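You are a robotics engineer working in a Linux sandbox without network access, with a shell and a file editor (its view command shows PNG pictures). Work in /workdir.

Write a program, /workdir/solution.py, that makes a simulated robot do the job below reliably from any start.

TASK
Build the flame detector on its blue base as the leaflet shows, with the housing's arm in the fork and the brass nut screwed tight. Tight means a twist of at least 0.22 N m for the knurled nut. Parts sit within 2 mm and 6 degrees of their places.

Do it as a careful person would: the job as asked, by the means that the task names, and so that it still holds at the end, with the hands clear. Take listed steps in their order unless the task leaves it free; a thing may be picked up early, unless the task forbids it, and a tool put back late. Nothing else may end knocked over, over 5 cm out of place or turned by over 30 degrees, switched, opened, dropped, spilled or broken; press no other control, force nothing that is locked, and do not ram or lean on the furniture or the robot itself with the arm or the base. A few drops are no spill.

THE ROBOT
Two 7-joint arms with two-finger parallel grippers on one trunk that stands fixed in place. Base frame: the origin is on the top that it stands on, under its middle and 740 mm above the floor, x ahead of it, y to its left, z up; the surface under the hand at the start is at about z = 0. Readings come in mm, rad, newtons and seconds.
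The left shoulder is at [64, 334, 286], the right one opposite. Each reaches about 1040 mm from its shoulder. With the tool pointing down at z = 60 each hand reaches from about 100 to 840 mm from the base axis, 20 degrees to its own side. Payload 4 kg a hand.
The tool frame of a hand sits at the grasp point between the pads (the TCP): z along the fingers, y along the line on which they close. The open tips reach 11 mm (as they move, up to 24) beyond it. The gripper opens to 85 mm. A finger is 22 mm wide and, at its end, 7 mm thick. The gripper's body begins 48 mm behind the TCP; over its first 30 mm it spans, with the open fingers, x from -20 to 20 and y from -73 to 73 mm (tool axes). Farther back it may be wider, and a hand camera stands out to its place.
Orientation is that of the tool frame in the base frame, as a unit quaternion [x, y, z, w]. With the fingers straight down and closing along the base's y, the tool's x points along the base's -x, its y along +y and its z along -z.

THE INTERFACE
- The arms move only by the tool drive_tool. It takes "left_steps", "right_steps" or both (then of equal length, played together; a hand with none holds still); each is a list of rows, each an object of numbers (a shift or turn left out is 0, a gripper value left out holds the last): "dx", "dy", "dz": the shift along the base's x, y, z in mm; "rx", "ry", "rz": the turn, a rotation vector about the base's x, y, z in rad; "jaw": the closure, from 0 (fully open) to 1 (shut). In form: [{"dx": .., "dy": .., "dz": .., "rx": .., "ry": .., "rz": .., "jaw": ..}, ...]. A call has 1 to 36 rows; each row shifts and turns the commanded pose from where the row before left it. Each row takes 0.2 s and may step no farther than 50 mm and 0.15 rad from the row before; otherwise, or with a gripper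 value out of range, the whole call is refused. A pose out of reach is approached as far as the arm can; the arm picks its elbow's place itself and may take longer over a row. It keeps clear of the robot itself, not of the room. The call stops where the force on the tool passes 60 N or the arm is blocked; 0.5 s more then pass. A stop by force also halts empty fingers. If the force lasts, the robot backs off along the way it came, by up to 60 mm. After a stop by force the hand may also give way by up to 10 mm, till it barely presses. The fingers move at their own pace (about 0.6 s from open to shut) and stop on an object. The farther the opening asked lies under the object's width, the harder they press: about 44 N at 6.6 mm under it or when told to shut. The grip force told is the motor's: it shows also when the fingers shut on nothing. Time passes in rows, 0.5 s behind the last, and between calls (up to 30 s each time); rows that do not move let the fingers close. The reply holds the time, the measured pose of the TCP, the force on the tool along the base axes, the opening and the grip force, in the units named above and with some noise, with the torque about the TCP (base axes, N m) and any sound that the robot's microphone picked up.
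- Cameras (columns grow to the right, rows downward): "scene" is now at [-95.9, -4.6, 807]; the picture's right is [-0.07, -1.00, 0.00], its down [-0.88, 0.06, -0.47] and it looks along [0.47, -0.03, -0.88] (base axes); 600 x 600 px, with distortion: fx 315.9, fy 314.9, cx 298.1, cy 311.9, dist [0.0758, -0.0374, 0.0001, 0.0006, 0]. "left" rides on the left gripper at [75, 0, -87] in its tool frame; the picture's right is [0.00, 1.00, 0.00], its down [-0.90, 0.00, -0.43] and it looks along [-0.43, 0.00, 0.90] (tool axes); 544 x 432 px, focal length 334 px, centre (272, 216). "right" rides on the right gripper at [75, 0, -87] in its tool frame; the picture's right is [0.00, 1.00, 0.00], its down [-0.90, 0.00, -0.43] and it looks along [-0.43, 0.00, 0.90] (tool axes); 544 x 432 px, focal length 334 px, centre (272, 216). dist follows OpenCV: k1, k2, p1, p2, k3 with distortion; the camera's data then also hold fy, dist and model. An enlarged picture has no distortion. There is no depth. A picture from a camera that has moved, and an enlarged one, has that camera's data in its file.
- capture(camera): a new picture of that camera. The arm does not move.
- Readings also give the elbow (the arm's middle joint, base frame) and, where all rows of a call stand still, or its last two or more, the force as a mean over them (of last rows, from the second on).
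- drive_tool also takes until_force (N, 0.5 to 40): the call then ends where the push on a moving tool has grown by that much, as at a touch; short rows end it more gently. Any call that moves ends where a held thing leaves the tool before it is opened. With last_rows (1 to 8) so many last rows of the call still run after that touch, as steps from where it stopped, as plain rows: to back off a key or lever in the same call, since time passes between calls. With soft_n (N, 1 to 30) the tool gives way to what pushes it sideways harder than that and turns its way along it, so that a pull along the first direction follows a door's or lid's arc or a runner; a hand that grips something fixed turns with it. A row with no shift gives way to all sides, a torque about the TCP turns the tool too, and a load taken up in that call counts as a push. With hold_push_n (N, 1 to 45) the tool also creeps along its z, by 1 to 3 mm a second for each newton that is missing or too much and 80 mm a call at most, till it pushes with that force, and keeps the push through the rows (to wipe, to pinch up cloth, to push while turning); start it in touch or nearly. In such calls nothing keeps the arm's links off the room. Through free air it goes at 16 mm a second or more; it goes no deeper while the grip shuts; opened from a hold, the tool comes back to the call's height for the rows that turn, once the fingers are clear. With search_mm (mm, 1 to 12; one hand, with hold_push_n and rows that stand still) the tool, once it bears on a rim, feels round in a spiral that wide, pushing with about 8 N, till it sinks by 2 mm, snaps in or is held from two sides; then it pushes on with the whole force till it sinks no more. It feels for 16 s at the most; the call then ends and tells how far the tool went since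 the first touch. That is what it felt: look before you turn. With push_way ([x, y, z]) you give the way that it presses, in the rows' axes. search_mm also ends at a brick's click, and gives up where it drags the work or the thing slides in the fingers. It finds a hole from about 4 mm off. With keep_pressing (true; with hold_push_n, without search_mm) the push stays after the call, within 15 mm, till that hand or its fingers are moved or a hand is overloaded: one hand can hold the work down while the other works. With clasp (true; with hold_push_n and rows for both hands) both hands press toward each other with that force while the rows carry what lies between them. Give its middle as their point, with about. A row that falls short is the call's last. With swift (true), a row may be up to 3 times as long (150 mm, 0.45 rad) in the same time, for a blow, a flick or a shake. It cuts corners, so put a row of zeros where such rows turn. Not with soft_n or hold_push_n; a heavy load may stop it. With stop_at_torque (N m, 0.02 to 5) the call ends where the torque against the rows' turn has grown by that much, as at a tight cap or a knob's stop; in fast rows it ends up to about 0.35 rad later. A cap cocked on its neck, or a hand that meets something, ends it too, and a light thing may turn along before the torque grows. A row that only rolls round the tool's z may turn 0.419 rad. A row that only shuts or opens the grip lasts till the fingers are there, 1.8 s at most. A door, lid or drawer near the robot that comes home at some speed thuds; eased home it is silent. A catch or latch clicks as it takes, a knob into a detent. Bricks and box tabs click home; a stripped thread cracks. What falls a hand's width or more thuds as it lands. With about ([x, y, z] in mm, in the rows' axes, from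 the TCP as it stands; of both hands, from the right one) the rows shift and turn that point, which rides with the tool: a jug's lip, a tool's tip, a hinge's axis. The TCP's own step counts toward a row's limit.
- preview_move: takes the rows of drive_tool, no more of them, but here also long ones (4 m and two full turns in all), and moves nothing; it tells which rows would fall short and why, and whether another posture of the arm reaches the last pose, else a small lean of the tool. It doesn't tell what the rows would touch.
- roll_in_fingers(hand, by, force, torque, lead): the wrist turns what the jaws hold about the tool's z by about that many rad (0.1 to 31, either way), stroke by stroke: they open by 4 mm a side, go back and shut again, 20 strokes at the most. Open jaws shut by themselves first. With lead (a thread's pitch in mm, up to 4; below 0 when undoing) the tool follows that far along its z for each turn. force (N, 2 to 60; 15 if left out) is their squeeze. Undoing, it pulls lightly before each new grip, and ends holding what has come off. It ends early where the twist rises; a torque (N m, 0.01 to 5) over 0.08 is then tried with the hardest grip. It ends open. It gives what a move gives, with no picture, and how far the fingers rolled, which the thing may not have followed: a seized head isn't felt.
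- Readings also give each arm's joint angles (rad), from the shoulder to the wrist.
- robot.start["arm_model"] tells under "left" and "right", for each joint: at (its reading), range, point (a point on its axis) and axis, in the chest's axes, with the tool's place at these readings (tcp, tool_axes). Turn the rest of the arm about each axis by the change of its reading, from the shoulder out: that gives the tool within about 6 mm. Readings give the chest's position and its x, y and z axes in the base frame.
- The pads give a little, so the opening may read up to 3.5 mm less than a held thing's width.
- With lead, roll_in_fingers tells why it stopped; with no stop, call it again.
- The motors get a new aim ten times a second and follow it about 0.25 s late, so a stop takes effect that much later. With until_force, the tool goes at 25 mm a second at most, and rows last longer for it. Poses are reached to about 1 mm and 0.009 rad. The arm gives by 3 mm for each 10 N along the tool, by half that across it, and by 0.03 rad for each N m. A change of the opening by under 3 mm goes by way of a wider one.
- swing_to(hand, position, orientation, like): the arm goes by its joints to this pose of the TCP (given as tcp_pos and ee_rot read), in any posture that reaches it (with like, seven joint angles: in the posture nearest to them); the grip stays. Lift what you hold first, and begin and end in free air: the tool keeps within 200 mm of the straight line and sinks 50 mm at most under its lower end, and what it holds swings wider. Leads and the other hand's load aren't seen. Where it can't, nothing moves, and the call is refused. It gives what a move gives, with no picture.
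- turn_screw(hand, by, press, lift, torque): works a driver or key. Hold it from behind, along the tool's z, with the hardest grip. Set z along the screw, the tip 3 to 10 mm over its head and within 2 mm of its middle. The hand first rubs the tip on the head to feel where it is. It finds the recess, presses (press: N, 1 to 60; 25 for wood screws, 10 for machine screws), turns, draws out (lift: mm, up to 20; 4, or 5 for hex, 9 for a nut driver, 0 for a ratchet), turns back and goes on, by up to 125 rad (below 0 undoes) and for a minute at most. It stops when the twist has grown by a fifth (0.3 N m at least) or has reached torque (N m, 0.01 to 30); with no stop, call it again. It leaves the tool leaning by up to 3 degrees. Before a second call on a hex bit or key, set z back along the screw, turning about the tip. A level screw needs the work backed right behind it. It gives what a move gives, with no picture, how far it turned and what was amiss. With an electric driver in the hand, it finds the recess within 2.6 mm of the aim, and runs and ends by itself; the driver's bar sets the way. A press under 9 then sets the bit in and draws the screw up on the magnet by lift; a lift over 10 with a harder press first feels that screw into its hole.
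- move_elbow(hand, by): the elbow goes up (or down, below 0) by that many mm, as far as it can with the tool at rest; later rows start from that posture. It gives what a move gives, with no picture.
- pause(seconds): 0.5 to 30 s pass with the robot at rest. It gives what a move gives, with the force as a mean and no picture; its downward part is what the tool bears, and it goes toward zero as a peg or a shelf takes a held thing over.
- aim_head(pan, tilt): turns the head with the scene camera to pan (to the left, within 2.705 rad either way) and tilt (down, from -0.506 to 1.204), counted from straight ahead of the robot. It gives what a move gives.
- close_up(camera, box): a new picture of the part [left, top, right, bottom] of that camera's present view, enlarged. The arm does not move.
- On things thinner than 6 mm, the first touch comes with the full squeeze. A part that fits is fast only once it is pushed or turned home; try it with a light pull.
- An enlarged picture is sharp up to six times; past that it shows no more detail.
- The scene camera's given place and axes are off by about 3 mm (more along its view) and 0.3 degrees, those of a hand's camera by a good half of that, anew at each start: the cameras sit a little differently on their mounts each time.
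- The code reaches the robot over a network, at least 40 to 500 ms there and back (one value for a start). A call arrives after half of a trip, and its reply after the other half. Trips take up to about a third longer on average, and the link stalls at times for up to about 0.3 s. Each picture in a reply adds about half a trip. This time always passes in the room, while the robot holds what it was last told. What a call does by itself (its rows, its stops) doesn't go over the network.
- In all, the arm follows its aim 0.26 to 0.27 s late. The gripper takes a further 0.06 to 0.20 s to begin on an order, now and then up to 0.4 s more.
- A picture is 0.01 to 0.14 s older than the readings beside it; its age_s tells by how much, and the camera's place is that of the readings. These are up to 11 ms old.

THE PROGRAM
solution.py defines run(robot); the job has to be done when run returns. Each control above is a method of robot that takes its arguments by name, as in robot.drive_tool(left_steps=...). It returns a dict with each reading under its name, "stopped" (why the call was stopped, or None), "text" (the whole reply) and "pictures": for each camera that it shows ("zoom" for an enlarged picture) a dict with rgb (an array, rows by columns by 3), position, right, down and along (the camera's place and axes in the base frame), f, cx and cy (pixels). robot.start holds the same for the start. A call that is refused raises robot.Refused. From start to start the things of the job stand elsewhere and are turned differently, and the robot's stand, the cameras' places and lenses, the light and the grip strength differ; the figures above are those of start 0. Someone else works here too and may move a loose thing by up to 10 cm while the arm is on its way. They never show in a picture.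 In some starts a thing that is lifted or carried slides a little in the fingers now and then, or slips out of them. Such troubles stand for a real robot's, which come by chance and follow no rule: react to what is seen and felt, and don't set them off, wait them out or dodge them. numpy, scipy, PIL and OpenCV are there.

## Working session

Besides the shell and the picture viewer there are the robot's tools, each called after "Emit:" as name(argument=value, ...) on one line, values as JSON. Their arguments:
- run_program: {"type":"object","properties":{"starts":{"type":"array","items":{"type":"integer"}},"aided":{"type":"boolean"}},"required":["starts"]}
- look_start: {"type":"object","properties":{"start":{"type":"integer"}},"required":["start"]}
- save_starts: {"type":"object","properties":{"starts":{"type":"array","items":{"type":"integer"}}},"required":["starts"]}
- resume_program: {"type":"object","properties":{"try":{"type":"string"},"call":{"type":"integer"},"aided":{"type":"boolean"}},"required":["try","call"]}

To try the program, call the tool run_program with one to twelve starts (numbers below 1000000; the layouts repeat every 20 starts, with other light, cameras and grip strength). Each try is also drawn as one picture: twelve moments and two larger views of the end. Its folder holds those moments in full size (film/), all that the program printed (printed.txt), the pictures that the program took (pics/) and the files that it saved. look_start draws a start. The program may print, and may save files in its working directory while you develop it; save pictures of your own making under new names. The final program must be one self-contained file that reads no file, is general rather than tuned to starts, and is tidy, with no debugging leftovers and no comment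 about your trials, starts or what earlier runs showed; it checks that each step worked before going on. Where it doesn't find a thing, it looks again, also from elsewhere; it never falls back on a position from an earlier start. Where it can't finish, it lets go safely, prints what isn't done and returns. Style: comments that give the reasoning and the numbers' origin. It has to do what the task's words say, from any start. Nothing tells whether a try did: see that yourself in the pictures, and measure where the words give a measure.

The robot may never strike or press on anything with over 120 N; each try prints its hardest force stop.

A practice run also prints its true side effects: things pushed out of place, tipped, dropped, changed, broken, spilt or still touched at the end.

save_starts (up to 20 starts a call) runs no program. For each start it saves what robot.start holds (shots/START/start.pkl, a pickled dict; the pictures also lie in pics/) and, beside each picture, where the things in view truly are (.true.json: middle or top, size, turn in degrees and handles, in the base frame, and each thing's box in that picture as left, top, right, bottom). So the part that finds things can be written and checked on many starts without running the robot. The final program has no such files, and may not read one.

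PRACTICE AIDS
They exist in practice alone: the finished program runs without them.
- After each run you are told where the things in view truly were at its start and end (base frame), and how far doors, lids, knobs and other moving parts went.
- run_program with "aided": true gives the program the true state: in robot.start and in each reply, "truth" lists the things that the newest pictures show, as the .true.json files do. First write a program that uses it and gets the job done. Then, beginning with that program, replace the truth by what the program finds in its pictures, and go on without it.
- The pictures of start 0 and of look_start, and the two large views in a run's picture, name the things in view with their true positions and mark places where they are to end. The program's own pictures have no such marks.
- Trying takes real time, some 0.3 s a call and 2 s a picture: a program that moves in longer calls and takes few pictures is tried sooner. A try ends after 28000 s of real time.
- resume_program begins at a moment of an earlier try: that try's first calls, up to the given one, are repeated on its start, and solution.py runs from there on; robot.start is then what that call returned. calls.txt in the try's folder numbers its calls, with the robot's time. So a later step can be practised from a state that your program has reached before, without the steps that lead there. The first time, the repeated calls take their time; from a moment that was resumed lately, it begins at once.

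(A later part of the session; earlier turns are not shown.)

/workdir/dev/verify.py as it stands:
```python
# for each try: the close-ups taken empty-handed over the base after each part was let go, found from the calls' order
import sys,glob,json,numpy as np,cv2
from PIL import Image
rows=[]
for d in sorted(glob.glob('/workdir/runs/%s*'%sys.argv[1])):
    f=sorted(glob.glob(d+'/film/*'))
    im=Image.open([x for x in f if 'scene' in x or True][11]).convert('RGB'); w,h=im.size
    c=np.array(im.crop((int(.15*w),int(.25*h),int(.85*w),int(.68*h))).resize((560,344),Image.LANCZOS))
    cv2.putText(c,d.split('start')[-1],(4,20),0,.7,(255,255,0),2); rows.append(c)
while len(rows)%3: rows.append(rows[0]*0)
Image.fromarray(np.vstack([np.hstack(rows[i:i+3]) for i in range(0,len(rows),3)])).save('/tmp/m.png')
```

Emit:
run_program(starts=[210,211,212,213,214,215,216,217,218,219])

```text
start 210: the program ran to its end; ended at 475 s after 295 calls; force stops 0; side effects: none; picture: runs/038_start210/film.png
truly, at the start (base frame, mm): detector base middle [204.0, 34.0, 33.0], turned -17.0 degrees; flame jet middle [242.0, -302.0, 18.0], turned -147.0 degrees; collector housing middle [397.0, 294.0, 25.0], turned -158.0 degrees; insulator ring middle [206.0, -90.0, 12.0], turned 22.0 degrees; collector tube middle [315.0, -152.0, 26.0], turned -109.0 degrees; insulator ring middle [310.0, -81.0, 10.0], turned 55.0 degrees; castle chimney middle [157.0, 180.0, 15.0], turned -175.0 degrees; knurled nut middle [240.0, 157.0, 12.0], turned -78.0 degrees; flame detector leaflet middle [494.0, -30.0, 133.0], turned -84.0 degrees; green wipes box middle [530.0, 435.0, 40.0], turned -82.0 degrees; detector small parts board middle [232.0, -145.0, 11.0], turned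 -78.0 degrees; detector metal parts board middle [260.0, 250.0, 4.0], turned -90.0 degrees
truly, at the end (base frame, mm): detector base middle [204.0, 34.0, 33.0], turned -17.0 degrees; collector housing middle [224.0, 28.0, 65.0], turned -16.0 degrees; collector tube middle [204.0, 35.0, 86.0], turned -107.0 degrees; castle chimney middle [204.0, 34.0, 104.0], turned 162.0 degrees; knurled nut middle [205.0, 34.0, 89.0], turned -99.0 degrees; green wipes box middle [530.0, 435.0, 40.0], turned -82.0 degrees; purple glove carton middle [530.0, -335.0, 35.0], turned -96.0 degrees; detector metal parts board middle [260.0, 250.0, 4.0], turned -90.0 degrees
truly, parts that move: centrifuge stop key slides from 0 (shut) to 2 (open) mm: -0 at the start, -0 to -0 on the way, -0 at the end
The detector is built and its nut is tight.

start 211: the program ran to its end; ended at 664 s after 358 calls; force stops 0; side effects: none; picture: runs/038_start211/film.png
truly, at the start (base frame, mm): detector base middle [232.0, -14.0, 33.0], turned 162.0 degrees; flame jet middle [179.0, -362.0, 18.0], turned -69.0 degrees; collector housing middle [178.0, 205.0, 33.0], turned -90.0 degrees; insulator ring middle [95.0, 84.0, 4.0], turned -152.0 degrees; collector tube middle [256.0, -205.0, 26.0], turned 158.0 degrees; insulator ring middle [324.0, -141.0, 4.0], turned 178.0 degrees; castle chimney middle [285.0, 253.0, 23.0], turned 100.0 degrees; knurled nut middle [286.0, 114.0, 12.0], turned 79.0 degrees; flame detector leaflet middle [465.0, 13.0, 133.0], turned -92.0 degrees; green wipes box middle [480.0, 385.0, 40.0], turned -82.0 degrees; purple glove carton middle [480.0, -385.0, 35.0], turned -96.0 degrees; detector small parts board middle [195.0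, -201.0, 11.0], turned -98.0 degrees; detector metal parts board middle [210.0, 200.0, 4.0], turned -90.0 degrees
truly, at the end (base frame, mm): detector base middle [232.0, -14.0, 33.0], turned 162.0 degrees; collector housing middle [212.0, -8.0, 65.0], turned 162.0 degrees; collector tube middle [232.0, -15.0, 86.0], turned 169.0 degrees; castle chimney middle [232.0, -15.0, 104.0], turned 69.0 degrees; knurled nut middle [231.0, -14.0, 89.0], turned 63.0 degrees; green wipes box middle [480.0, 385.0, 40.0], turned -82.0 degrees; centrifuge stop key middle [352.0, 804.0, 166.0], slid to -0.0 (shut 0.0, open 2.0); purple glove carton middle [480.0, -385.0, 35.0], turned -96.0 degrees; centrifuge start key middle [352.0, 844.0, 166.0], slid to -0.0 (shut 0.0, open 2.0)
truly, parts that move: centrifuge stop key slides from 0 (shut) to 2 (open) mm: -0 at the start, -0 to -0 on the way, -0 at the end; centrifuge start key slides from 0 (shut) to 2 (open) mm: -0 at the start, -0 to -0 on the way, -0 at the end
The detector is built and its nut is tight.

start 212: the program ran to its end; ended at 585 s after 352 calls; force stops 0; side effects: none; picture: runs/038_start212/film.png
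truly, at the start (base frame, mm): detector base middle [366.0, 47.0, 33.0], turned 2.0 degrees; flame jet middle [325.0, -279.0, 18.0], turned 67.0 degrees; collector housing middle [278.0, 205.0, 33.0], turned -90.0 degrees; insulator ring middle [306.0, -112.0, 4.0], turned 16.0 degrees; collector tube middle [246.0, -203.0, 26.0], turned 37.0 degrees; insulator ring middle [270.0, -280.0, 9.0], turned -16.0 degrees; castle chimney middle [385.0, 177.0, 23.0], turned -151.0 degrees; knurled nut middle [404.0, 349.0, 8.0], turned 132.0 degrees; green wipes box middle [580.0, 385.0, 40.0], turned -82.0 degrees; flame detector leaflet middle [569.0, 1.0, 133.0], turned -92.0 degrees; detector small parts board middle [310.0, -200.0, 11.0], turned -90.0 degrees; detector metal parts board middle [310.0, 200.0, 4.0], turned -90.0 degrees; purple glove carton middle [580.0, -385.0, 35.0], turned -96.0 degrees; centrifuge stop key middle [451.0, 804.0, 166.0], slid to -0.0 (shut 0.0, open 2.0)
truly, at the end (base frame, mm): detector base middle [366.0, 47.0, 33.0], turned 2.0 degrees; collector housing middle [386.0, 47.0, 65.0], turned 0.0 degrees; collector tube middle [366.0, 48.0, 86.0], turned 25.0 degrees; castle chimney middle [366.0, 47.0, 104.0], turned 178.0 degrees; knurled nut middle [366.0, 47.0, 89.0], turned 89.0 degrees; centrifuge stop key middle [451.0, 804.0, 166.0], slid to -0.0 (shut 0.0, open 2.0); green wipes box middle [580.0, 385.0, 40.0], turned -82.0 degrees; centrifuge start key middle [451.0, 844.0, 166.0], slid to -0.0 (shut 0.0, open 2.0); purple glove carton middle [580.0, -385.0, 35.0], turned -96.0 degrees
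truly, parts that move: centrifuge stop key slides from 0 (shut) to 2 (open) mm: -0 at the start, -0 to -0 on the way, -0 at the end; centrifuge start key slides from 0 (shut) to 2 (open) mm: -0 at the start, -0 to -0 on the way, -0 at the end
The detector is built and its nut is tight.

start 213: the program ran to its end; ended at 457 s after 297 calls; force stops 0; side effects: none; picture: runs/038_start213/film.png
truly, at the start (base frame, mm): detector base middle [334.0, 33.0, 33.0], turned 94.0 degrees; flame jet middle [456.0, -269.0, 18.0], turned 110.0 degrees; collector housing middle [161.0, -49.0, 25.0], turned -49.0 degrees; insulator ring middle [346.0, -94.0, 4.0], turned 63.0 degrees; collector tube middle [247.0, -210.0, 26.0], turned -34.0 degrees; insulator ring middle [434.0, -63.0, 4.0], turned 59.0 degrees; castle chimney middle [428.0, 174.0, 15.0], turned -134.0 degrees; knurled nut middle [467.0, 278.0, 8.0], turned -143.0 degrees; flame detector leaflet middle [576.0, -30.0, 133.0], turned -88.0 degrees; detector small parts board middle [295.0, -223.0, 11.0], turned -99.0 degrees; detector metal parts board middle [310.0, 200.0, 4.0], turned -90.0 degrees; purple glove carton middle [580.0, -385.0, 35.0], turned -96.0 degrees; green wipes box middle [580.0, 385.0, 40.0], turned -82.0 degrees
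truly, at the end (base frame, mm): detector base middle [334.0, 33.0, 33.0], turned 94.0 degrees; collector housing middle [332.0, 54.0, 65.0], turned 93.0 degrees; insulator ring middle [333.0, 33.0, 86.0], turned 55.0 degrees; collector tube middle [334.0, 33.0, 86.0], turned -24.0 degrees; insulator ring middle [334.0, 33.0, 76.0], turned 62.0 degrees; castle chimney middle [333.0, 33.0, 104.0], turned 178.0 degrees; knurled nut middle [333.0, 33.0, 89.0], turned 136.0 degrees; centrifuge stop key middle [451.0, 804.0, 166.0], slid to -0.0 (shut 0.0, open 2.0); green wipes box middle [580.0, 385.0, 40.0], turned -82.0 degrees; detector small parts board middle [295.0, -223.0, 11.0], turned -99.0 degrees; centrifuge start key middle [451.0, 844.0, 166.0], slid to -0.0 (shut 0.0, open 2.0); purple glove carton middle [580.0, -385.0, 35.0], turned -96.0 degrees
truly, parts that move: centrifuge stop key slides from 0 (shut) to 2 (open) mm: -0 at the start, -0 to -0 on the way, -0 at the end; centrifuge start key slides from 0 (shut) to 2 (open) mm: -0 at the start, -0 to -0 on the way, -0 at the end
The detector is built and its nut is tight.

start 214: the program ran to its end; ended at 839 s after 398 calls; force stops 0; side effects: none; picture: runs/038_start214/film.png
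truly, at the start (base frame, mm): detector base middle [355.0, -75.0, 33.0], turned -14.0 degrees; collector housing middle [278.0, 155.0, 33.0], turned -90.0 degrees; insulator ring middle [152.0, -123.0, 4.0], turned -33.0 degrees; collector tube middle [417.0, -305.0, 18.0], turned -153.0 degrees; insulator ring middle [201.0, -228.0, 4.0], turned 137.0 degrees; castle chimney middle [262.0, 56.0, 15.0], turned -33.0 degrees; knurled nut middle [415.0, 92.0, 11.0], turned -44.0 degrees; flame detector leaflet middle [562.0, -41.0, 133.0], turned -89.0 degrees; detector metal parts board middle [310.0, 150.0, 4.0], turned -90.0 degrees; purple glove carton middle [580.0, -435.0, 35.0], turned -96.0 degrees; detector small parts board middle [310.0, -250.0, 11.0], turned -90.0 degrees; green wipes box middle [580.0, 335.0, 40.0], turned -82.0 degrees
truly, at the end (base frame, mm): detector base middle [355.0, -75.0, 33.0], turned -14.0 degrees; collector housing middle [376.0, -80.0, 65.0], turned -13.0 degrees; collector tube middle [355.0, -75.0, 86.0], turned -167.0 degrees; castle chimney middle [356.0, -75.0, 104.0], turned -16.0 degrees; knurled nut middle [356.0, -75.0, 89.0], turned -79.0 degrees; centrifuge stop key middle [451.0, 754.0, 166.0], slid to -0.0 (shut 0.0, open 2.0); centrifuge start key middle [451.0, 794.0, 166.0], slid to -0.0 (shut 0.0, open 2.0); detector small parts board middle [310.0, -250.0, 11.0], turned -90.0 degrees; purple glove carton middle [580.0, -435.0, 35.0], turned -96.0 degrees; green wipes box middle [580.0, 335.0, 40.0], turned -82.0 degrees
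truly, parts that move: centrifuge stop key slides from 0 (shut) to 2 (open) mm: -0 at the start, -0 to -0 on the way, -0 at the end; centrifuge start key slides from 0 (shut) to 2 (open) mm: -0 at the start, -0 to -0 on the way, -0 at the end
The detector is built and its nut is tight.

start 215: the program ran to its end; ended at 615 s after 355 calls; force stops 0; side effects: none; picture: runs/038_start215/film.png
truly, at the start (base frame, mm): detector base middle [303.0, -72.0, 33.0], turned 102.0 degrees; flame jet middle [128.0, -233.0, 18.0], turned -40.0 degrees; collector housing middle [351.0, 225.0, 25.0], turned -175.0 degrees; insulator ring middle [197.0, -217.0, 12.0], turned -79.0 degrees; collector tube middle [382.0, -192.0, 9.0], turned -51.0 degrees; insulator ring middle [428.0, -328.0, 4.0], turned -57.0 degrees; castle chimney middle [338.0, 43.0, 15.0], turned -89.0 degrees; knurled nut middle [344.0, 119.0, 16.0], turned 152.0 degrees; flame detector leaflet middle [523.0, 16.0, 133.0], turned -91.0 degrees; green wipes box middle [530.0, 335.0, 40.0], turned -82.0 degrees; detector metal parts board middle [260.0, 150.0, 4.0], turned -90.0 degrees; detector small parts board middle [254.0, -249.0, 11.0], turned -90.0 degrees; purple glove carton middle [530.0, -435.0, 35.0], turned -96.0 degrees
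truly, at the end (base frame, mm): detector base middle [303.0, -72.0, 33.0], turned 102.0 degrees; collector housing middle [299.0, -51.0, 65.0], turned 101.0 degrees; collector tube middle [302.0, -72.0, 86.0], turned 115.0 degrees; castle chimney middle [302.0, -71.0, 104.0], turned -83.0 degrees; knurled nut middle [302.0, -72.0, 89.0], turned 125.0 degrees; centrifuge stop key middle [401.0, 754.0, 166.0], slid to -0.0 (shut 0.0, open 2.0); centrifuge start key middle [401.0, 794.0, 166.0], slid to -0.0 (shut 0.0, open 2.0); purple glove carton middle [530.0, -435.0, 35.0], turned -96.0 degrees; green wipes box middle [530.0, 335.0, 40.0], turned -82.0 degrees; detector small parts board middle [254.0, -249.0, 11.0], turned -90.0 degrees; centrifuge lid middle [548.0, 850.0, 328.0], turned to -0.0 degrees (shut 0.0, open 98.0)
truly, parts that move: centrifuge lid turns from 0 (shut) to 98 (open) degrees: -0 at the start, -0 to -0 on the way, -0 at the end; centrifuge stop key slides from 0 (shut) to 2 (open) mm: -0 at the start, -0 to -0 on the way, -0 at the end; centrifuge start key slides from 0 (shut) to 2 (open) mm: -0 at the start, -0 to -0 on the way, -0 at the end
The detector is built and its nut is tight.

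start 216: the program ran to its end; ended at 450 s after 270 calls; force stops 0; side effects: none; picture: runs/038_start216/film.png
truly, at the start (base frame, mm): detector base middle [154.0, 89.0, 33.0], turned 14.0 degrees; collector housing middle [376.0, 347.0, 25.0], turned 8.0 degrees; insulator ring middle [297.0, 125.0, 4.0], turned 98.0 degrees; collector tube middle [229.0, -188.0, 18.0], turned -131.0 degrees; insulator ring middle [331.0, 7.0, 4.0], turned 52.0 degrees; castle chimney middle [309.0, 267.0, 18.0], turned 11.0 degrees; knurled nut middle [295.0, 63.0, 8.0], turned -85.0 degrees; flame detector leaflet middle [475.0, 41.0, 133.0], turned -90.0 degrees; green wipes box middle [480.0, 485.0, 40.0], turned -82.0 degrees; detector small parts board middle [185.0, -81.0, 11.0], turned -91.0 degrees; purple glove carton middle [480.0, -285.0, 35.0], turned -96.0 degrees; centrifuge start key middle [351.0, 944.0, 166.0], slid to -0.0 (shut 0.0, open 2.0); centrifuge lid middle [498.0, 1000.0, 328.0], turned to -0.0 degrees (shut 0.0, open 98.0); detector metal parts board middle [210.0, 300.0, 4.0], turned -90.0 degrees
truly, at the end (base frame, mm): detector base middle [154.0, 89.0, 33.0], turned 14.0 degrees; collector housing middle [174.0, 95.0, 65.0], turned 15.0 degrees; collector tube middle [154.0, 89.0, 86.0], turned -26.0 degrees; castle chimney middle [154.0, 90.0, 104.0], turned 10.0 degrees; knurled nut middle [154.0, 89.0, 89.0], turned -105.0 degrees; green wipes box middle [480.0, 485.0, 40.0], turned -82.0 degrees; detector metal parts board middle [210.0, 300.0, 4.0], turned -90.0 degrees; purple glove carton middle [480.0, -285.0, 35.0], turned -96.0 degrees
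truly, parts that move: centrifuge start key slides from 0 (shut) to 2 (open) mm: -0 at the start, -0 to -0 on the way, -0 at the end; centrifuge lid turns from 0 (shut) to 98 (open) degrees: -0 at the start, -0 to -0 on the way, -0 at the end
The detector is built and its nut is tight.

start 217: the program ran to its end; ended at 617 s after 326 calls; force stops 0; side effects: none; picture: runs/038_start217/film.png
truly, at the start (base frame, mm): detector base middle [351.0, -37.0, 33.0], turned 7.0 degrees; flame jet middle [268.0, -329.0, 18.0], turned -145.0 degrees; collector housing middle [278.0, 204.0, 33.0], turned -90.0 degrees; insulator ring middle [299.0, 64.0, 4.0], turned 52.0 degrees; collector tube middle [406.0, -268.0, 18.0], turned 72.0 degrees; insulator ring middle [184.0, -83.0, 4.0], turned -15.0 degrees; castle chimney middle [227.0, 119.0, 19.0], turned -163.0 degrees; knurled nut middle [431.0, 273.0, 8.0], turned 15.0 degrees; flame detector leaflet middle [545.0, -63.0, 133.0], turned -89.0 degrees; green wipes box middle [580.0, 385.0, 40.0], turned -82.0 degrees; detector metal parts board middle [310.0, 200.0, 4.0], turned -90.0 degrees; detector small parts board middle [291.0, -205.0, 11.0], turned -101.0 degrees; purple glove carton middle [580.0, -385.0, 35.0], turned -96.0 degrees
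truly, at the end (base frame, mm): detector base middle [351.0, -37.0, 33.0], turned 7.0 degrees; collector housing middle [372.0, -34.0, 65.0], turned 8.0 degrees; collector tube middle [351.0, -37.0, 86.0], turned 73.0 degrees; castle chimney middle [351.0, -37.0, 104.0], turned -173.0 degrees; knurled nut middle [351.0, -37.0, 89.0], turned 0.0 degrees; centrifuge stop key middle [452.0, 804.0, 166.0], slid to -0.0 (shut 0.0, open 2.0); green wipes box middle [580.0, 385.0, 40.0], turned -82.0 degrees; purple glove carton middle [580.0, -385.0, 35.0], turned -96.0 degrees; detector small parts board middle [291.0, -205.0, 11.0], turned -101.0 degrees
truly, parts that move: centrifuge stop key slides from 0 (shut) to 2 (open) mm: -0 at the start, -0 to -0 on the way, -0 at the end
The detector is built and its nut is tight.

start 218: the program ran to its end; ended at 522 s after 303 calls; force stops 0; side effects: none; picture: runs/038_start218/film.png
truly, at the start (base frame, mm): detector base middle [237.0, 32.0, 33.0], turned -154.0 degrees; flame jet middle [374.0, -252.0, 18.0], turned -37.0 degrees; collector housing middle [74.0, 77.0, 25.0], turned -92.0 degrees; insulator ring middle [121.0, -121.0, 10.0], turned 142.0 degrees; collector tube middle [133.0, -160.0, 26.0], turned 95.0 degrees; insulator ring middle [156.0, -283.0, 4.0], turned -90.0 degrees; castle chimney middle [303.0, 276.0, 20.0], turned 172.0 degrees; knurled nut middle [316.0, 386.0, 8.0], turned -164.0 degrees; flame detector leaflet middle [458.0, 47.0, 133.0], turned -92.0 degrees; green wipes box middle [480.0, 435.0, 40.0], turned -82.0 degrees; detector small parts board middle [210.0, -150.0, 11.0], turned -90.0 degrees; detector metal parts board middle [210.0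, 250.0, 4.0], turned -90.0 degrees; purple glove carton middle [480.0, -335.0, 35.0], turned -96.0 degrees
truly, at the end (base frame, mm): detector base middle [237.0, 32.0, 33.0], turned -154.0 degrees; collector housing middle [219.0, 22.0, 65.0], turned -153.0 degrees; collector tube middle [237.0, 31.0, 86.0], turned 85.0 degrees; castle chimney middle [237.0, 31.0, 104.0], turned 114.0 degrees; knurled nut middle [237.0, 31.0, 89.0], turned 160.0 degrees; green wipes box middle [480.0, 435.0, 40.0], turned -82.0 degrees; purple glove carton middle [480.0, -335.0, 35.0], turned -96.0 degrees; detector metal parts board middle [210.0, 250.0, 4.0], turned -90.0 degrees
The detector is built and its nut is tight.

start 219: the program ran to its end; ended at 607 s after 341 calls; force stops 0; side effects: none; picture: runs/038_start219/film.png
truly, at the start (base frame, mm): detector base middle [252.0, 99.0, 33.0], turned -96.0 degrees; flame jet middle [315.0, -208.0, 6.0], turned 95.0 degrees; collector housing middle [429.0, 359.0, 23.0], turned -42.0 degrees; insulator ring middle [263.0, -216.0, 4.0], turned 175.0 degrees; collector tube middle [428.0, 38.0, 18.0], turned 38.0 degrees; insulator ring middle [302.0, -6.0, 4.0], turned -87.0 degrees; castle chimney middle [190.0, 216.0, 15.0], turned 132.0 degrees; knurled nut middle [420.0, 210.0, 8.0], turned -12.0 degrees; flame detector leaflet middle [573.0, 82.0, 133.0], turned -87.0 degrees; detector small parts board middle [310.0, -100.0, 11.0], turned -90.0 degrees; green wipes box middle [580.0, 485.0, 40.0], turned -82.0 degrees; detector metal parts board middle [310.0, 300.0, 4.0], turned -90.0 degrees
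truly, at the end (base frame, mm): detector base middle [252.0, 99.0, 33.0], turned -96.0 degrees; collector housing middle [250.0, 79.0, 65.0], turned -96.0 degrees; collector tube middle [252.0, 99.0, 86.0], turned 36.0 degrees; castle chimney middle [252.0, 100.0, 104.0], turned 178.0 degrees; knurled nut middle [252.0, 99.0, 89.0], turned -42.0 degrees; detector metal parts board middle [310.0, 300.0, 4.0], turned -90.0 degrees; green wipes box middle [580.0, 485.0, 40.0], turned -82.0 degrees
The detector is built and its nut is tight.
```

```bash
cd /workdir && cmp solution.py final_036.py && cmp solution.py runs/038_start219/solution.py && echo "solution.py is the file that was tried"; python3 dev/verify.py 038; for d in runs/036* runs/038*; do echo "$(basename $d) surveys $(grep -c aim_head $d/calls.txt) at: $(grep aim_head $d/calls.txt | tail -n +2 | awk '{printf "#%s(%ss) ",$1,int($2)}') | $(cat $d/printed.txt | tr '\n' ' ')"; done; ls runs/038_start214/pics | head -8; cat runs/038_start214/pics/$(ls runs/038_start214/pics | grep json | tail -1)
```

```text
solution.py is the file that was tried
036_start200 surveys 1 at:  | The detector is built and its nut is tight. 
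036_start201 surveys 1 at:  | The detector is built and its nut is tight. 
036_start202 surveys 3 at: #127(213s) #228(365s)  | The detector is built and its nut is tight. 
036_start203 surveys 1 at:  | The detector is built and its nut is tight. 
036_start204 surveys 1 at:  | The detector is built and its nut is tight. 
036_start205 surveys 1 at:  | The detector is built and its nut is tight. 
036_start206 surveys 2 at: #136(192s)  | The detector is built and its nut is tight. 
036_start207 surveys 1 at:  | The detector is built and its nut is tight. 
036_start208 surveys 1 at:  | The detector is built and its nut is tight. 
036_start209 surveys 4 at: #109(164s) #177(264s) #296(420s)  | The detector is built and its nut is tight. 
038_start210 surveys 1 at:  | The detector is built and its nut is tight. 
038_start211 surveys 2 at: #158(267s)  | The detector is built and its nut is tight. 
038_start212 surveys 3 at: #148(226s) #250(363s)  | The detector is built and its nut is tight. 
038_start213 surveys 2 at: #237(292s)  | The detector is built and its nut is tight. 
038_start214 surveys 3 at: #207(374s) #365(781s)  | The detector is built and its nut is tight. 
038_start215 surveys 1 at:  | The detector is built and its nut is tight. 
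038_start216 surveys 1 at:  | The detector is built and its nut is tight. 
038_start217 surveys 2 at: #194(329s)  | The detector is built and its nut is tight. 
038_start218 surveys 2 at: #169(234s)  | The detector is built and its nut is tight. 
038_start219 surveys 1 at:  | The detector is built and its nut is tight. 
000_left.json
000_left.png
000_right.json
000_right.png
000_scene.json
000_scene.png
008_scene.json
008_scene.png
{"position": [411.9, -128.1, 241.7], "right": [-0.7043, -0.7099, 0.0038], "down": [-0.6397, 0.637, 0.43], "along": [-0.3078, 0.3004, -0.9028], "f": 1085.6, "cx": 264.2, "cy": 185.1, "age_s": 0.013}
```

View /tmp/m.png

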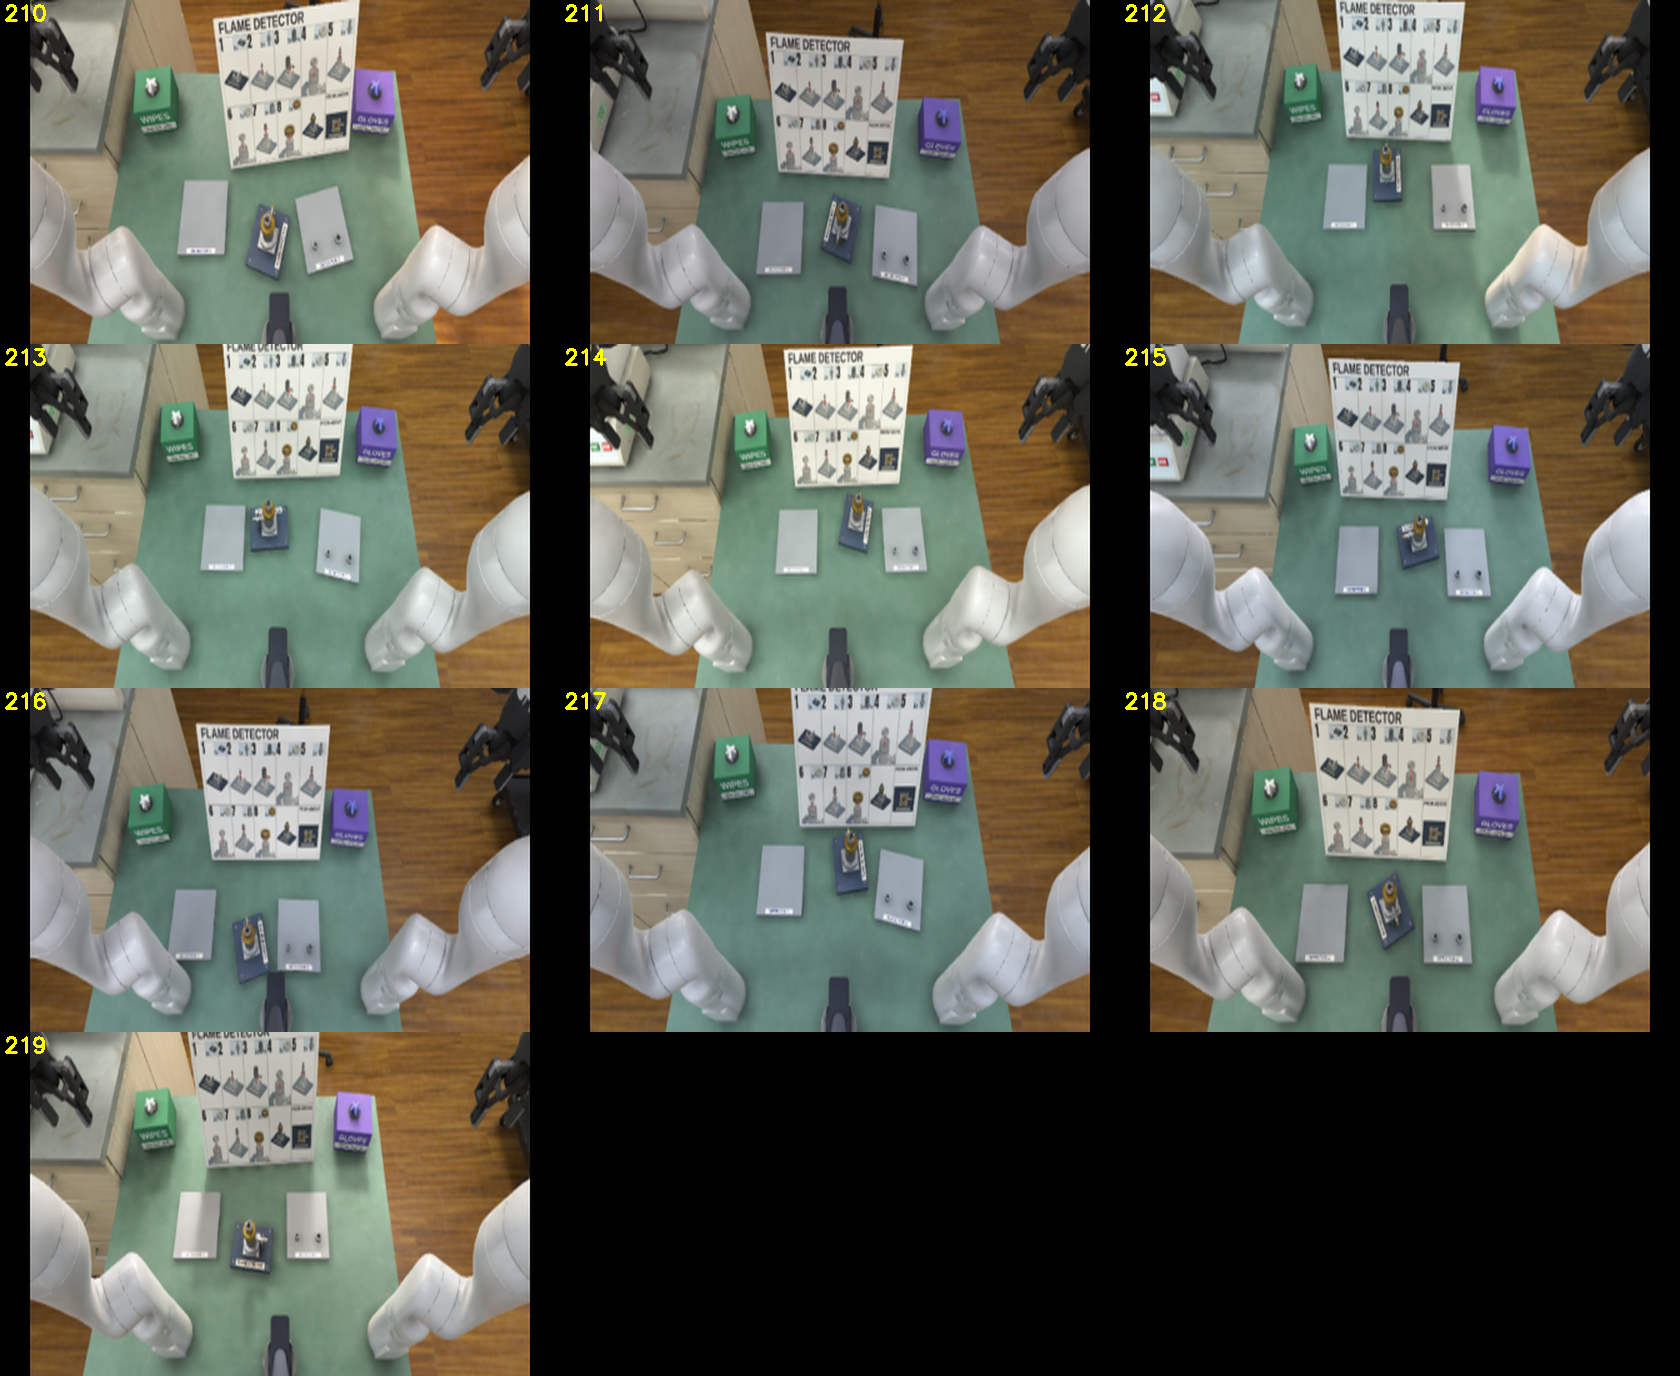

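```bash
cd /workdir && cmp solution.py final_036.py && cmp solution.py runs/038_start219/solution.py && echo same && wc -l solution.py && ls runs | tail -25 && ls runs/036_start202 && cat runs/036_start202/printed.txt | head -30 && sed -n 105,135p runs/036_start202/calls.txt | cut -c1-220
```

```text
same
1924 solution.py
033_start137
033_start139
034_start127
035_start127
036_start200
036_start201
036_start202
036_start203
036_start204
036_start205
036_start206
036_start207
036_start208
036_start209
037_start204
038_start210
038_start211
038_start212
038_start213
038_start214
038_start215
038_start216
038_start217
038_start218
038_start219
calls.txt
film
film.png
pics
printed.txt
solution.py
The detector is built and its nut is tight.
105 172.3 s drive_tool
106 173.7 s drive_tool
107 175.4 s drive_tool
108 176.9 s drive_tool
109 177.2 s close_up
110 177.8 s preview_move
111 179.8 s drive_tool
112 180.1 s close_up
113 188.0 s preview_move
114 190.2 s drive_tool
115 190.5 s close_up
116 192.0 s drive_tool
117 193.0 s drive_tool
118 194.4 s drive_tool
119 194.6 s close_up
120 197.8 s drive_tool
121 198.9 s drive_tool
122 199.1 s preview_move
123 201.9 s drive_tool
124 204.7 s drive_tool
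125 206.0 s drive_tool
126 212.1 s swing_to
127 213.3 s aim_head
128 213.6 s capture
129 213.9 s close_up
130 214.3 s close_up
131 214.6 s close_up
132 215.0 s close_up
133 215.3 s close_up
134 215.7 s close_up
135 216.1 s close_up
```

```bash
cd /workdir && for d in runs/036_start20? runs/038_start21?; do echo "== $d: $(wc -l < $d/calls.txt) calls; printed: $(cat $d/printed.txt | tr '\n' '|' | cut -c1-300)"; done; grep -n "^def \|^class \|    def " solution.py | head -200
```

```text
== runs/036_start200: 299 calls; printed: The detector is built and its nut is tight.|
== runs/036_start201: 362 calls; printed: The detector is built and its nut is tight.|
== runs/036_start202: 360 calls; printed: The detector is built and its nut is tight.|
== runs/036_start203: 298 calls; printed: The detector is built and its nut is tight.|
== runs/036_start204: 328 calls; printed: The detector is built and its nut is tight.|
== runs/036_start205: 283 calls; printed: The detector is built and its nut is tight.|
== runs/036_start206: 382 calls; printed: The detector is built and its nut is tight.|
== runs/036_start207: 319 calls; printed: The detector is built and its nut is tight.|
== runs/036_start208: 335 calls; printed: The detector is built and its nut is tight.|
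== runs/036_start209: 539 calls; printed: The detector is built and its nut is tight.|
== runs/038_start210: 295 calls; printed: The detector is built and its nut is tight.|
== runs/038_start211: 358 calls; printed: The detector is built and its nut is tight.|
== runs/038_start212: 352 calls; printed: The detector is built and its nut is tight.|
== runs/038_start213: 297 calls; printed: The detector is built and its nut is tight.|
== runs/038_start214: 398 calls; printed: The detector is built and its nut is tight.|
== runs/038_start215: 355 calls; printed: The detector is built and its nut is tight.|
== runs/038_start216: 270 calls; printed: The detector is built and its nut is tight.|
== runs/038_start217: 326 calls; printed: The detector is built and its nut is tight.|
== runs/038_start218: 303 calls; printed: The detector is built and its nut is tight.|
== runs/038_start219: 341 calls; printed: The detector is built and its nut is tight.|
23:def pose(R=np.eye(3), p=(0, 0, 0)):
29:def shift(x=0., y=0., z=0.):
33:def turn(vector):
37:def spin(angle):
41:def rotvec(R):
45:def inv(T):
49:def apply(T, points):
53:def nudge(x):
58:def unit(v):
62:def angle(a, b):
66:def swing(a, b):
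74:def tilt(T):
78:def heading(v):
82:def wrap(a):
86:def around(count):
92:def line(a, b, gap):
99:class Round:
102:    def __init__(self, profile, at=np.eye(4), soft=()):
112:    def holds(self, P):
117:    def edges(self, eye, gap):
129:    def skin(self, gap):
135:class Prism:
138:    def __init__(self, corners, z0, z1, at=np.eye(4)):
145:    def holds(self, P):
149:    def edges(self, eye, gap):
157:    def skin(self, gap):
165:def block(x0, x1, y0, y1, z0, z1, at=np.eye(4)):
169:def placed(solids, T):
174:def unhidden(P, eye, things):
189:def outline(things, eye, gap, screens=()):
203:class Part:
206:    def __init__(self, name, turned, details=(), folds=0, coarse=None, gap=3.5):
218:def rod(radius, z0, z1, at=np.eye(4)):
294:def tip_reach(opening):
299:def hand_boxes(opening):
316:def lowest(T, boxes):
321:def clearance(T, boxes, cloud):
338:class Trouble(Exception):
342:def closure(opening):
346:class Hand:
349:    def __init__(self, robot, name, state):
365:    def reading(self, what):
369:    def pose(self):
373:    def opening(self):
377:    def holding(self):
381:    def flipped(self):
386:    def call(self, control, **arguments):
398:    def forward(self, q):
407:    def posture(self, goal):
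425:    def roll_to(self, goal):
439:    def path(self, goal, step=40., start=None, roll=None):
450:    def rows(self, path):
454:    def can_follow(self, path):
460:    def follow(self, path, opening=None, **options):
472:    def go(self, path, opening=None):
477:    def journey(self, path, opening=None):
484:    def move(self, goal, step=40., opening=None):
487:    def settle(self, goal, across=.5, along=1.):
504:    def feel(self, goal, force, step=2.):
508:    def feel_round(self):
513:    def jaws(self, opening):
516:    def fingers(self):
520:    def look(self, point, half):
531:    def swing_to(self, goal):
533:        def go(T, **posture):
546:def camera_pose(picture):
553:class View:
556:    def __init__(self, rgb, camera, f, centre, slack):
561:    def eye(self):
564:    def project(self, P):
568:    def cast(self, pixel, z):
573:    def scale(self, point):
577:    def shows(self, pixels):
580:    def colours(self, P):
584:    def brass(self, P):
589:    def reduced(self, factor):
595:    def cropped(self, point, half):
601:    def trace(self, P, D):
607:    def gradient(self):
613:    def crossings(self, pixels, normals, reach):
630:    def crests(self):
641:    def field(self):
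651:    def search(self, guesses, radius, stride=2, level=True):
673:    def windows(self, r):
680:def view_of(picture, fix=np.eye(4), slack=.3):
684:def through_lens(picture, points):
691:def plan_view(wide, tiles, px=2., xs=(-60, 860), ys=(-680, 680)):
722:class Match:
725:    def __init__(self, part, T, share=0., score=-99.):
730:    def middle(self):
734:def best_of(matches):
738:def edge_gap(part):
742:def thinned(points, cell):
747:def rate(part, T, view, screens=(), blur=0., fresh=False):
768:def fit(part, T, views, spread=FREE, screens=(), axes=np.eye(3), start=1.2, prior=None, mount=None):
823:def refit(part, T, views, spread=FREE, screens=(), axes=np.eye(3), leaps=(1.5, 1.5, 1.5, .07, .07, .07)):
836:def sketch(part, degrees):
844:def convincing(match):
849:def real(match, view, screens):
855:def attitudes(tilts):
865:def resting(part, axis, point, floor, eye):
876:def spun(part, T, view, screens=()):
884:def with_arm(match, view, screens):
899:def with_face(match, view, screens):
908:def recognise(part, view, small, point, radius, floor, axes=ANYHOW, screens=(), tries=3):
933:def rest_level(match, views, screens):
947:def spot_near(part, T, view, screens, radius, spread):
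959:def spot_in_bore(rim, view, screens):
967:def spot_held(part, T, view, tool, fingers):
990:def head_pictures(robot):
1002:def palest(view, points, poses):
1006:def spot_large(part, views, guesses, tries, allowed=lambda T: True):
1023:def peaks(image, apart, least):
1029:def spot_base(views):
1047:def spot_fixtures(plan):
1052:    def anywhere(part):
1057:    def on_free_mat(T):  # and not green like the mat, or behind the leaflet
1070:def floor_at(point, fixtures):
1080:def spot_blobs(plan, fixtures):
1100:def spot_parts(plan, fixtures, parts):
1116:def covers(match, view, points):
1132:def grips(part):
1147:def by_ends(grip):
1151:def span(part, grip):
1157:def righted(load):
1162:def with_load(hand, opening=None):
1171:def nearby(cloud, point):
1175:def strain(hand, T):
1186:def access(hand, T, opening, cloud):
1199:def spins(part, T):
1206:def landings(hand, part, G, seats, slack, cloud):
1212:        def clear(short):
1221:def choose_grip(hands, thing, cloud, onward, tried):
1257:def effort(hand, point):
1263:def free_spots(hand, cloud):
1275:def leans(load):
1293:def choose_rest(hand, hands, cloud):
1311:def choose_shove(hands, thing, cloud):
1336:class Job:
1339:    def __init__(self, robot):
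1353:    def stack(self):
1356:    def top(self):
1359:    def solids(self, but=None):
1364:    def cloud(self, but=None):
1373:    def needed(self):
1376:    def survey(self):
1394:    def on_socket(self, match):
1401:    def follow_base(self, T):
1411:    def route(self, hand, goal, opening=None):
1418:        def raised(T, height):  # it passes over the detector even if someone has moved that by 100 mm
1439:    def rise(self, hand):
1448:    def park(self, hand):
1464:    def travel(self, hand, *goals, opening=None):
1480:    def vantages(self, hand, point, distance, face=np.zeros(3)):
1501:    def easiest(self, hand, poses):
1509:    def costs(self, point):
1513:    def visit(self, point, distance, face=np.zeros(3)):
1527:    def calibrate(self, hand):
1550:    def sight(self, hand, part, point, radius, floors):
1570:    def forget(self, point):
1573:    def note(self, match):
1579:    def guesses(self, part):
1588:    def find(self, part):
1605:    def find_strayed(self, step):
1613:    def check(self, hand, thing):
1623:    def check_load(self, hand):
1635:    def aim_at(self, hand, step):
1653:    def inspect(self, hand, step, z=None):
1663:    def peer(self, hand):
1672:    def in_mouth(self, match):
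1677:    def seated(self, step, match):
1688:    def landings(self, hand, step, grip, cloud, give=0.):
1693:    def plan(self, step, thing):
1698:        def to_seat(hand, grip):
1701:        def to_mat(hand, grip):
1707:    def shove(self, thing):
1720:    def touch_rim(self, step, turns, opening):
1732:    def press(self, step):
1736:    def fish(self, step, ring):
1743:    def pick(self, hand, thing, grip):
1767:    def lift(self, hand, load, width, way):
1775:    def let_go(self, hand):
1783:    def set_down(self, hand):
1795:    def insert(self, hand, step):
1799:        def tool(z):
1802:        def deep_enough():
1832:    def screw(self, step, nut):
1857:    def build(self, step):
1883:    def recover(self):
1894:    def leave(self):
1903:    def run(self):
1923:def run(robot):
```

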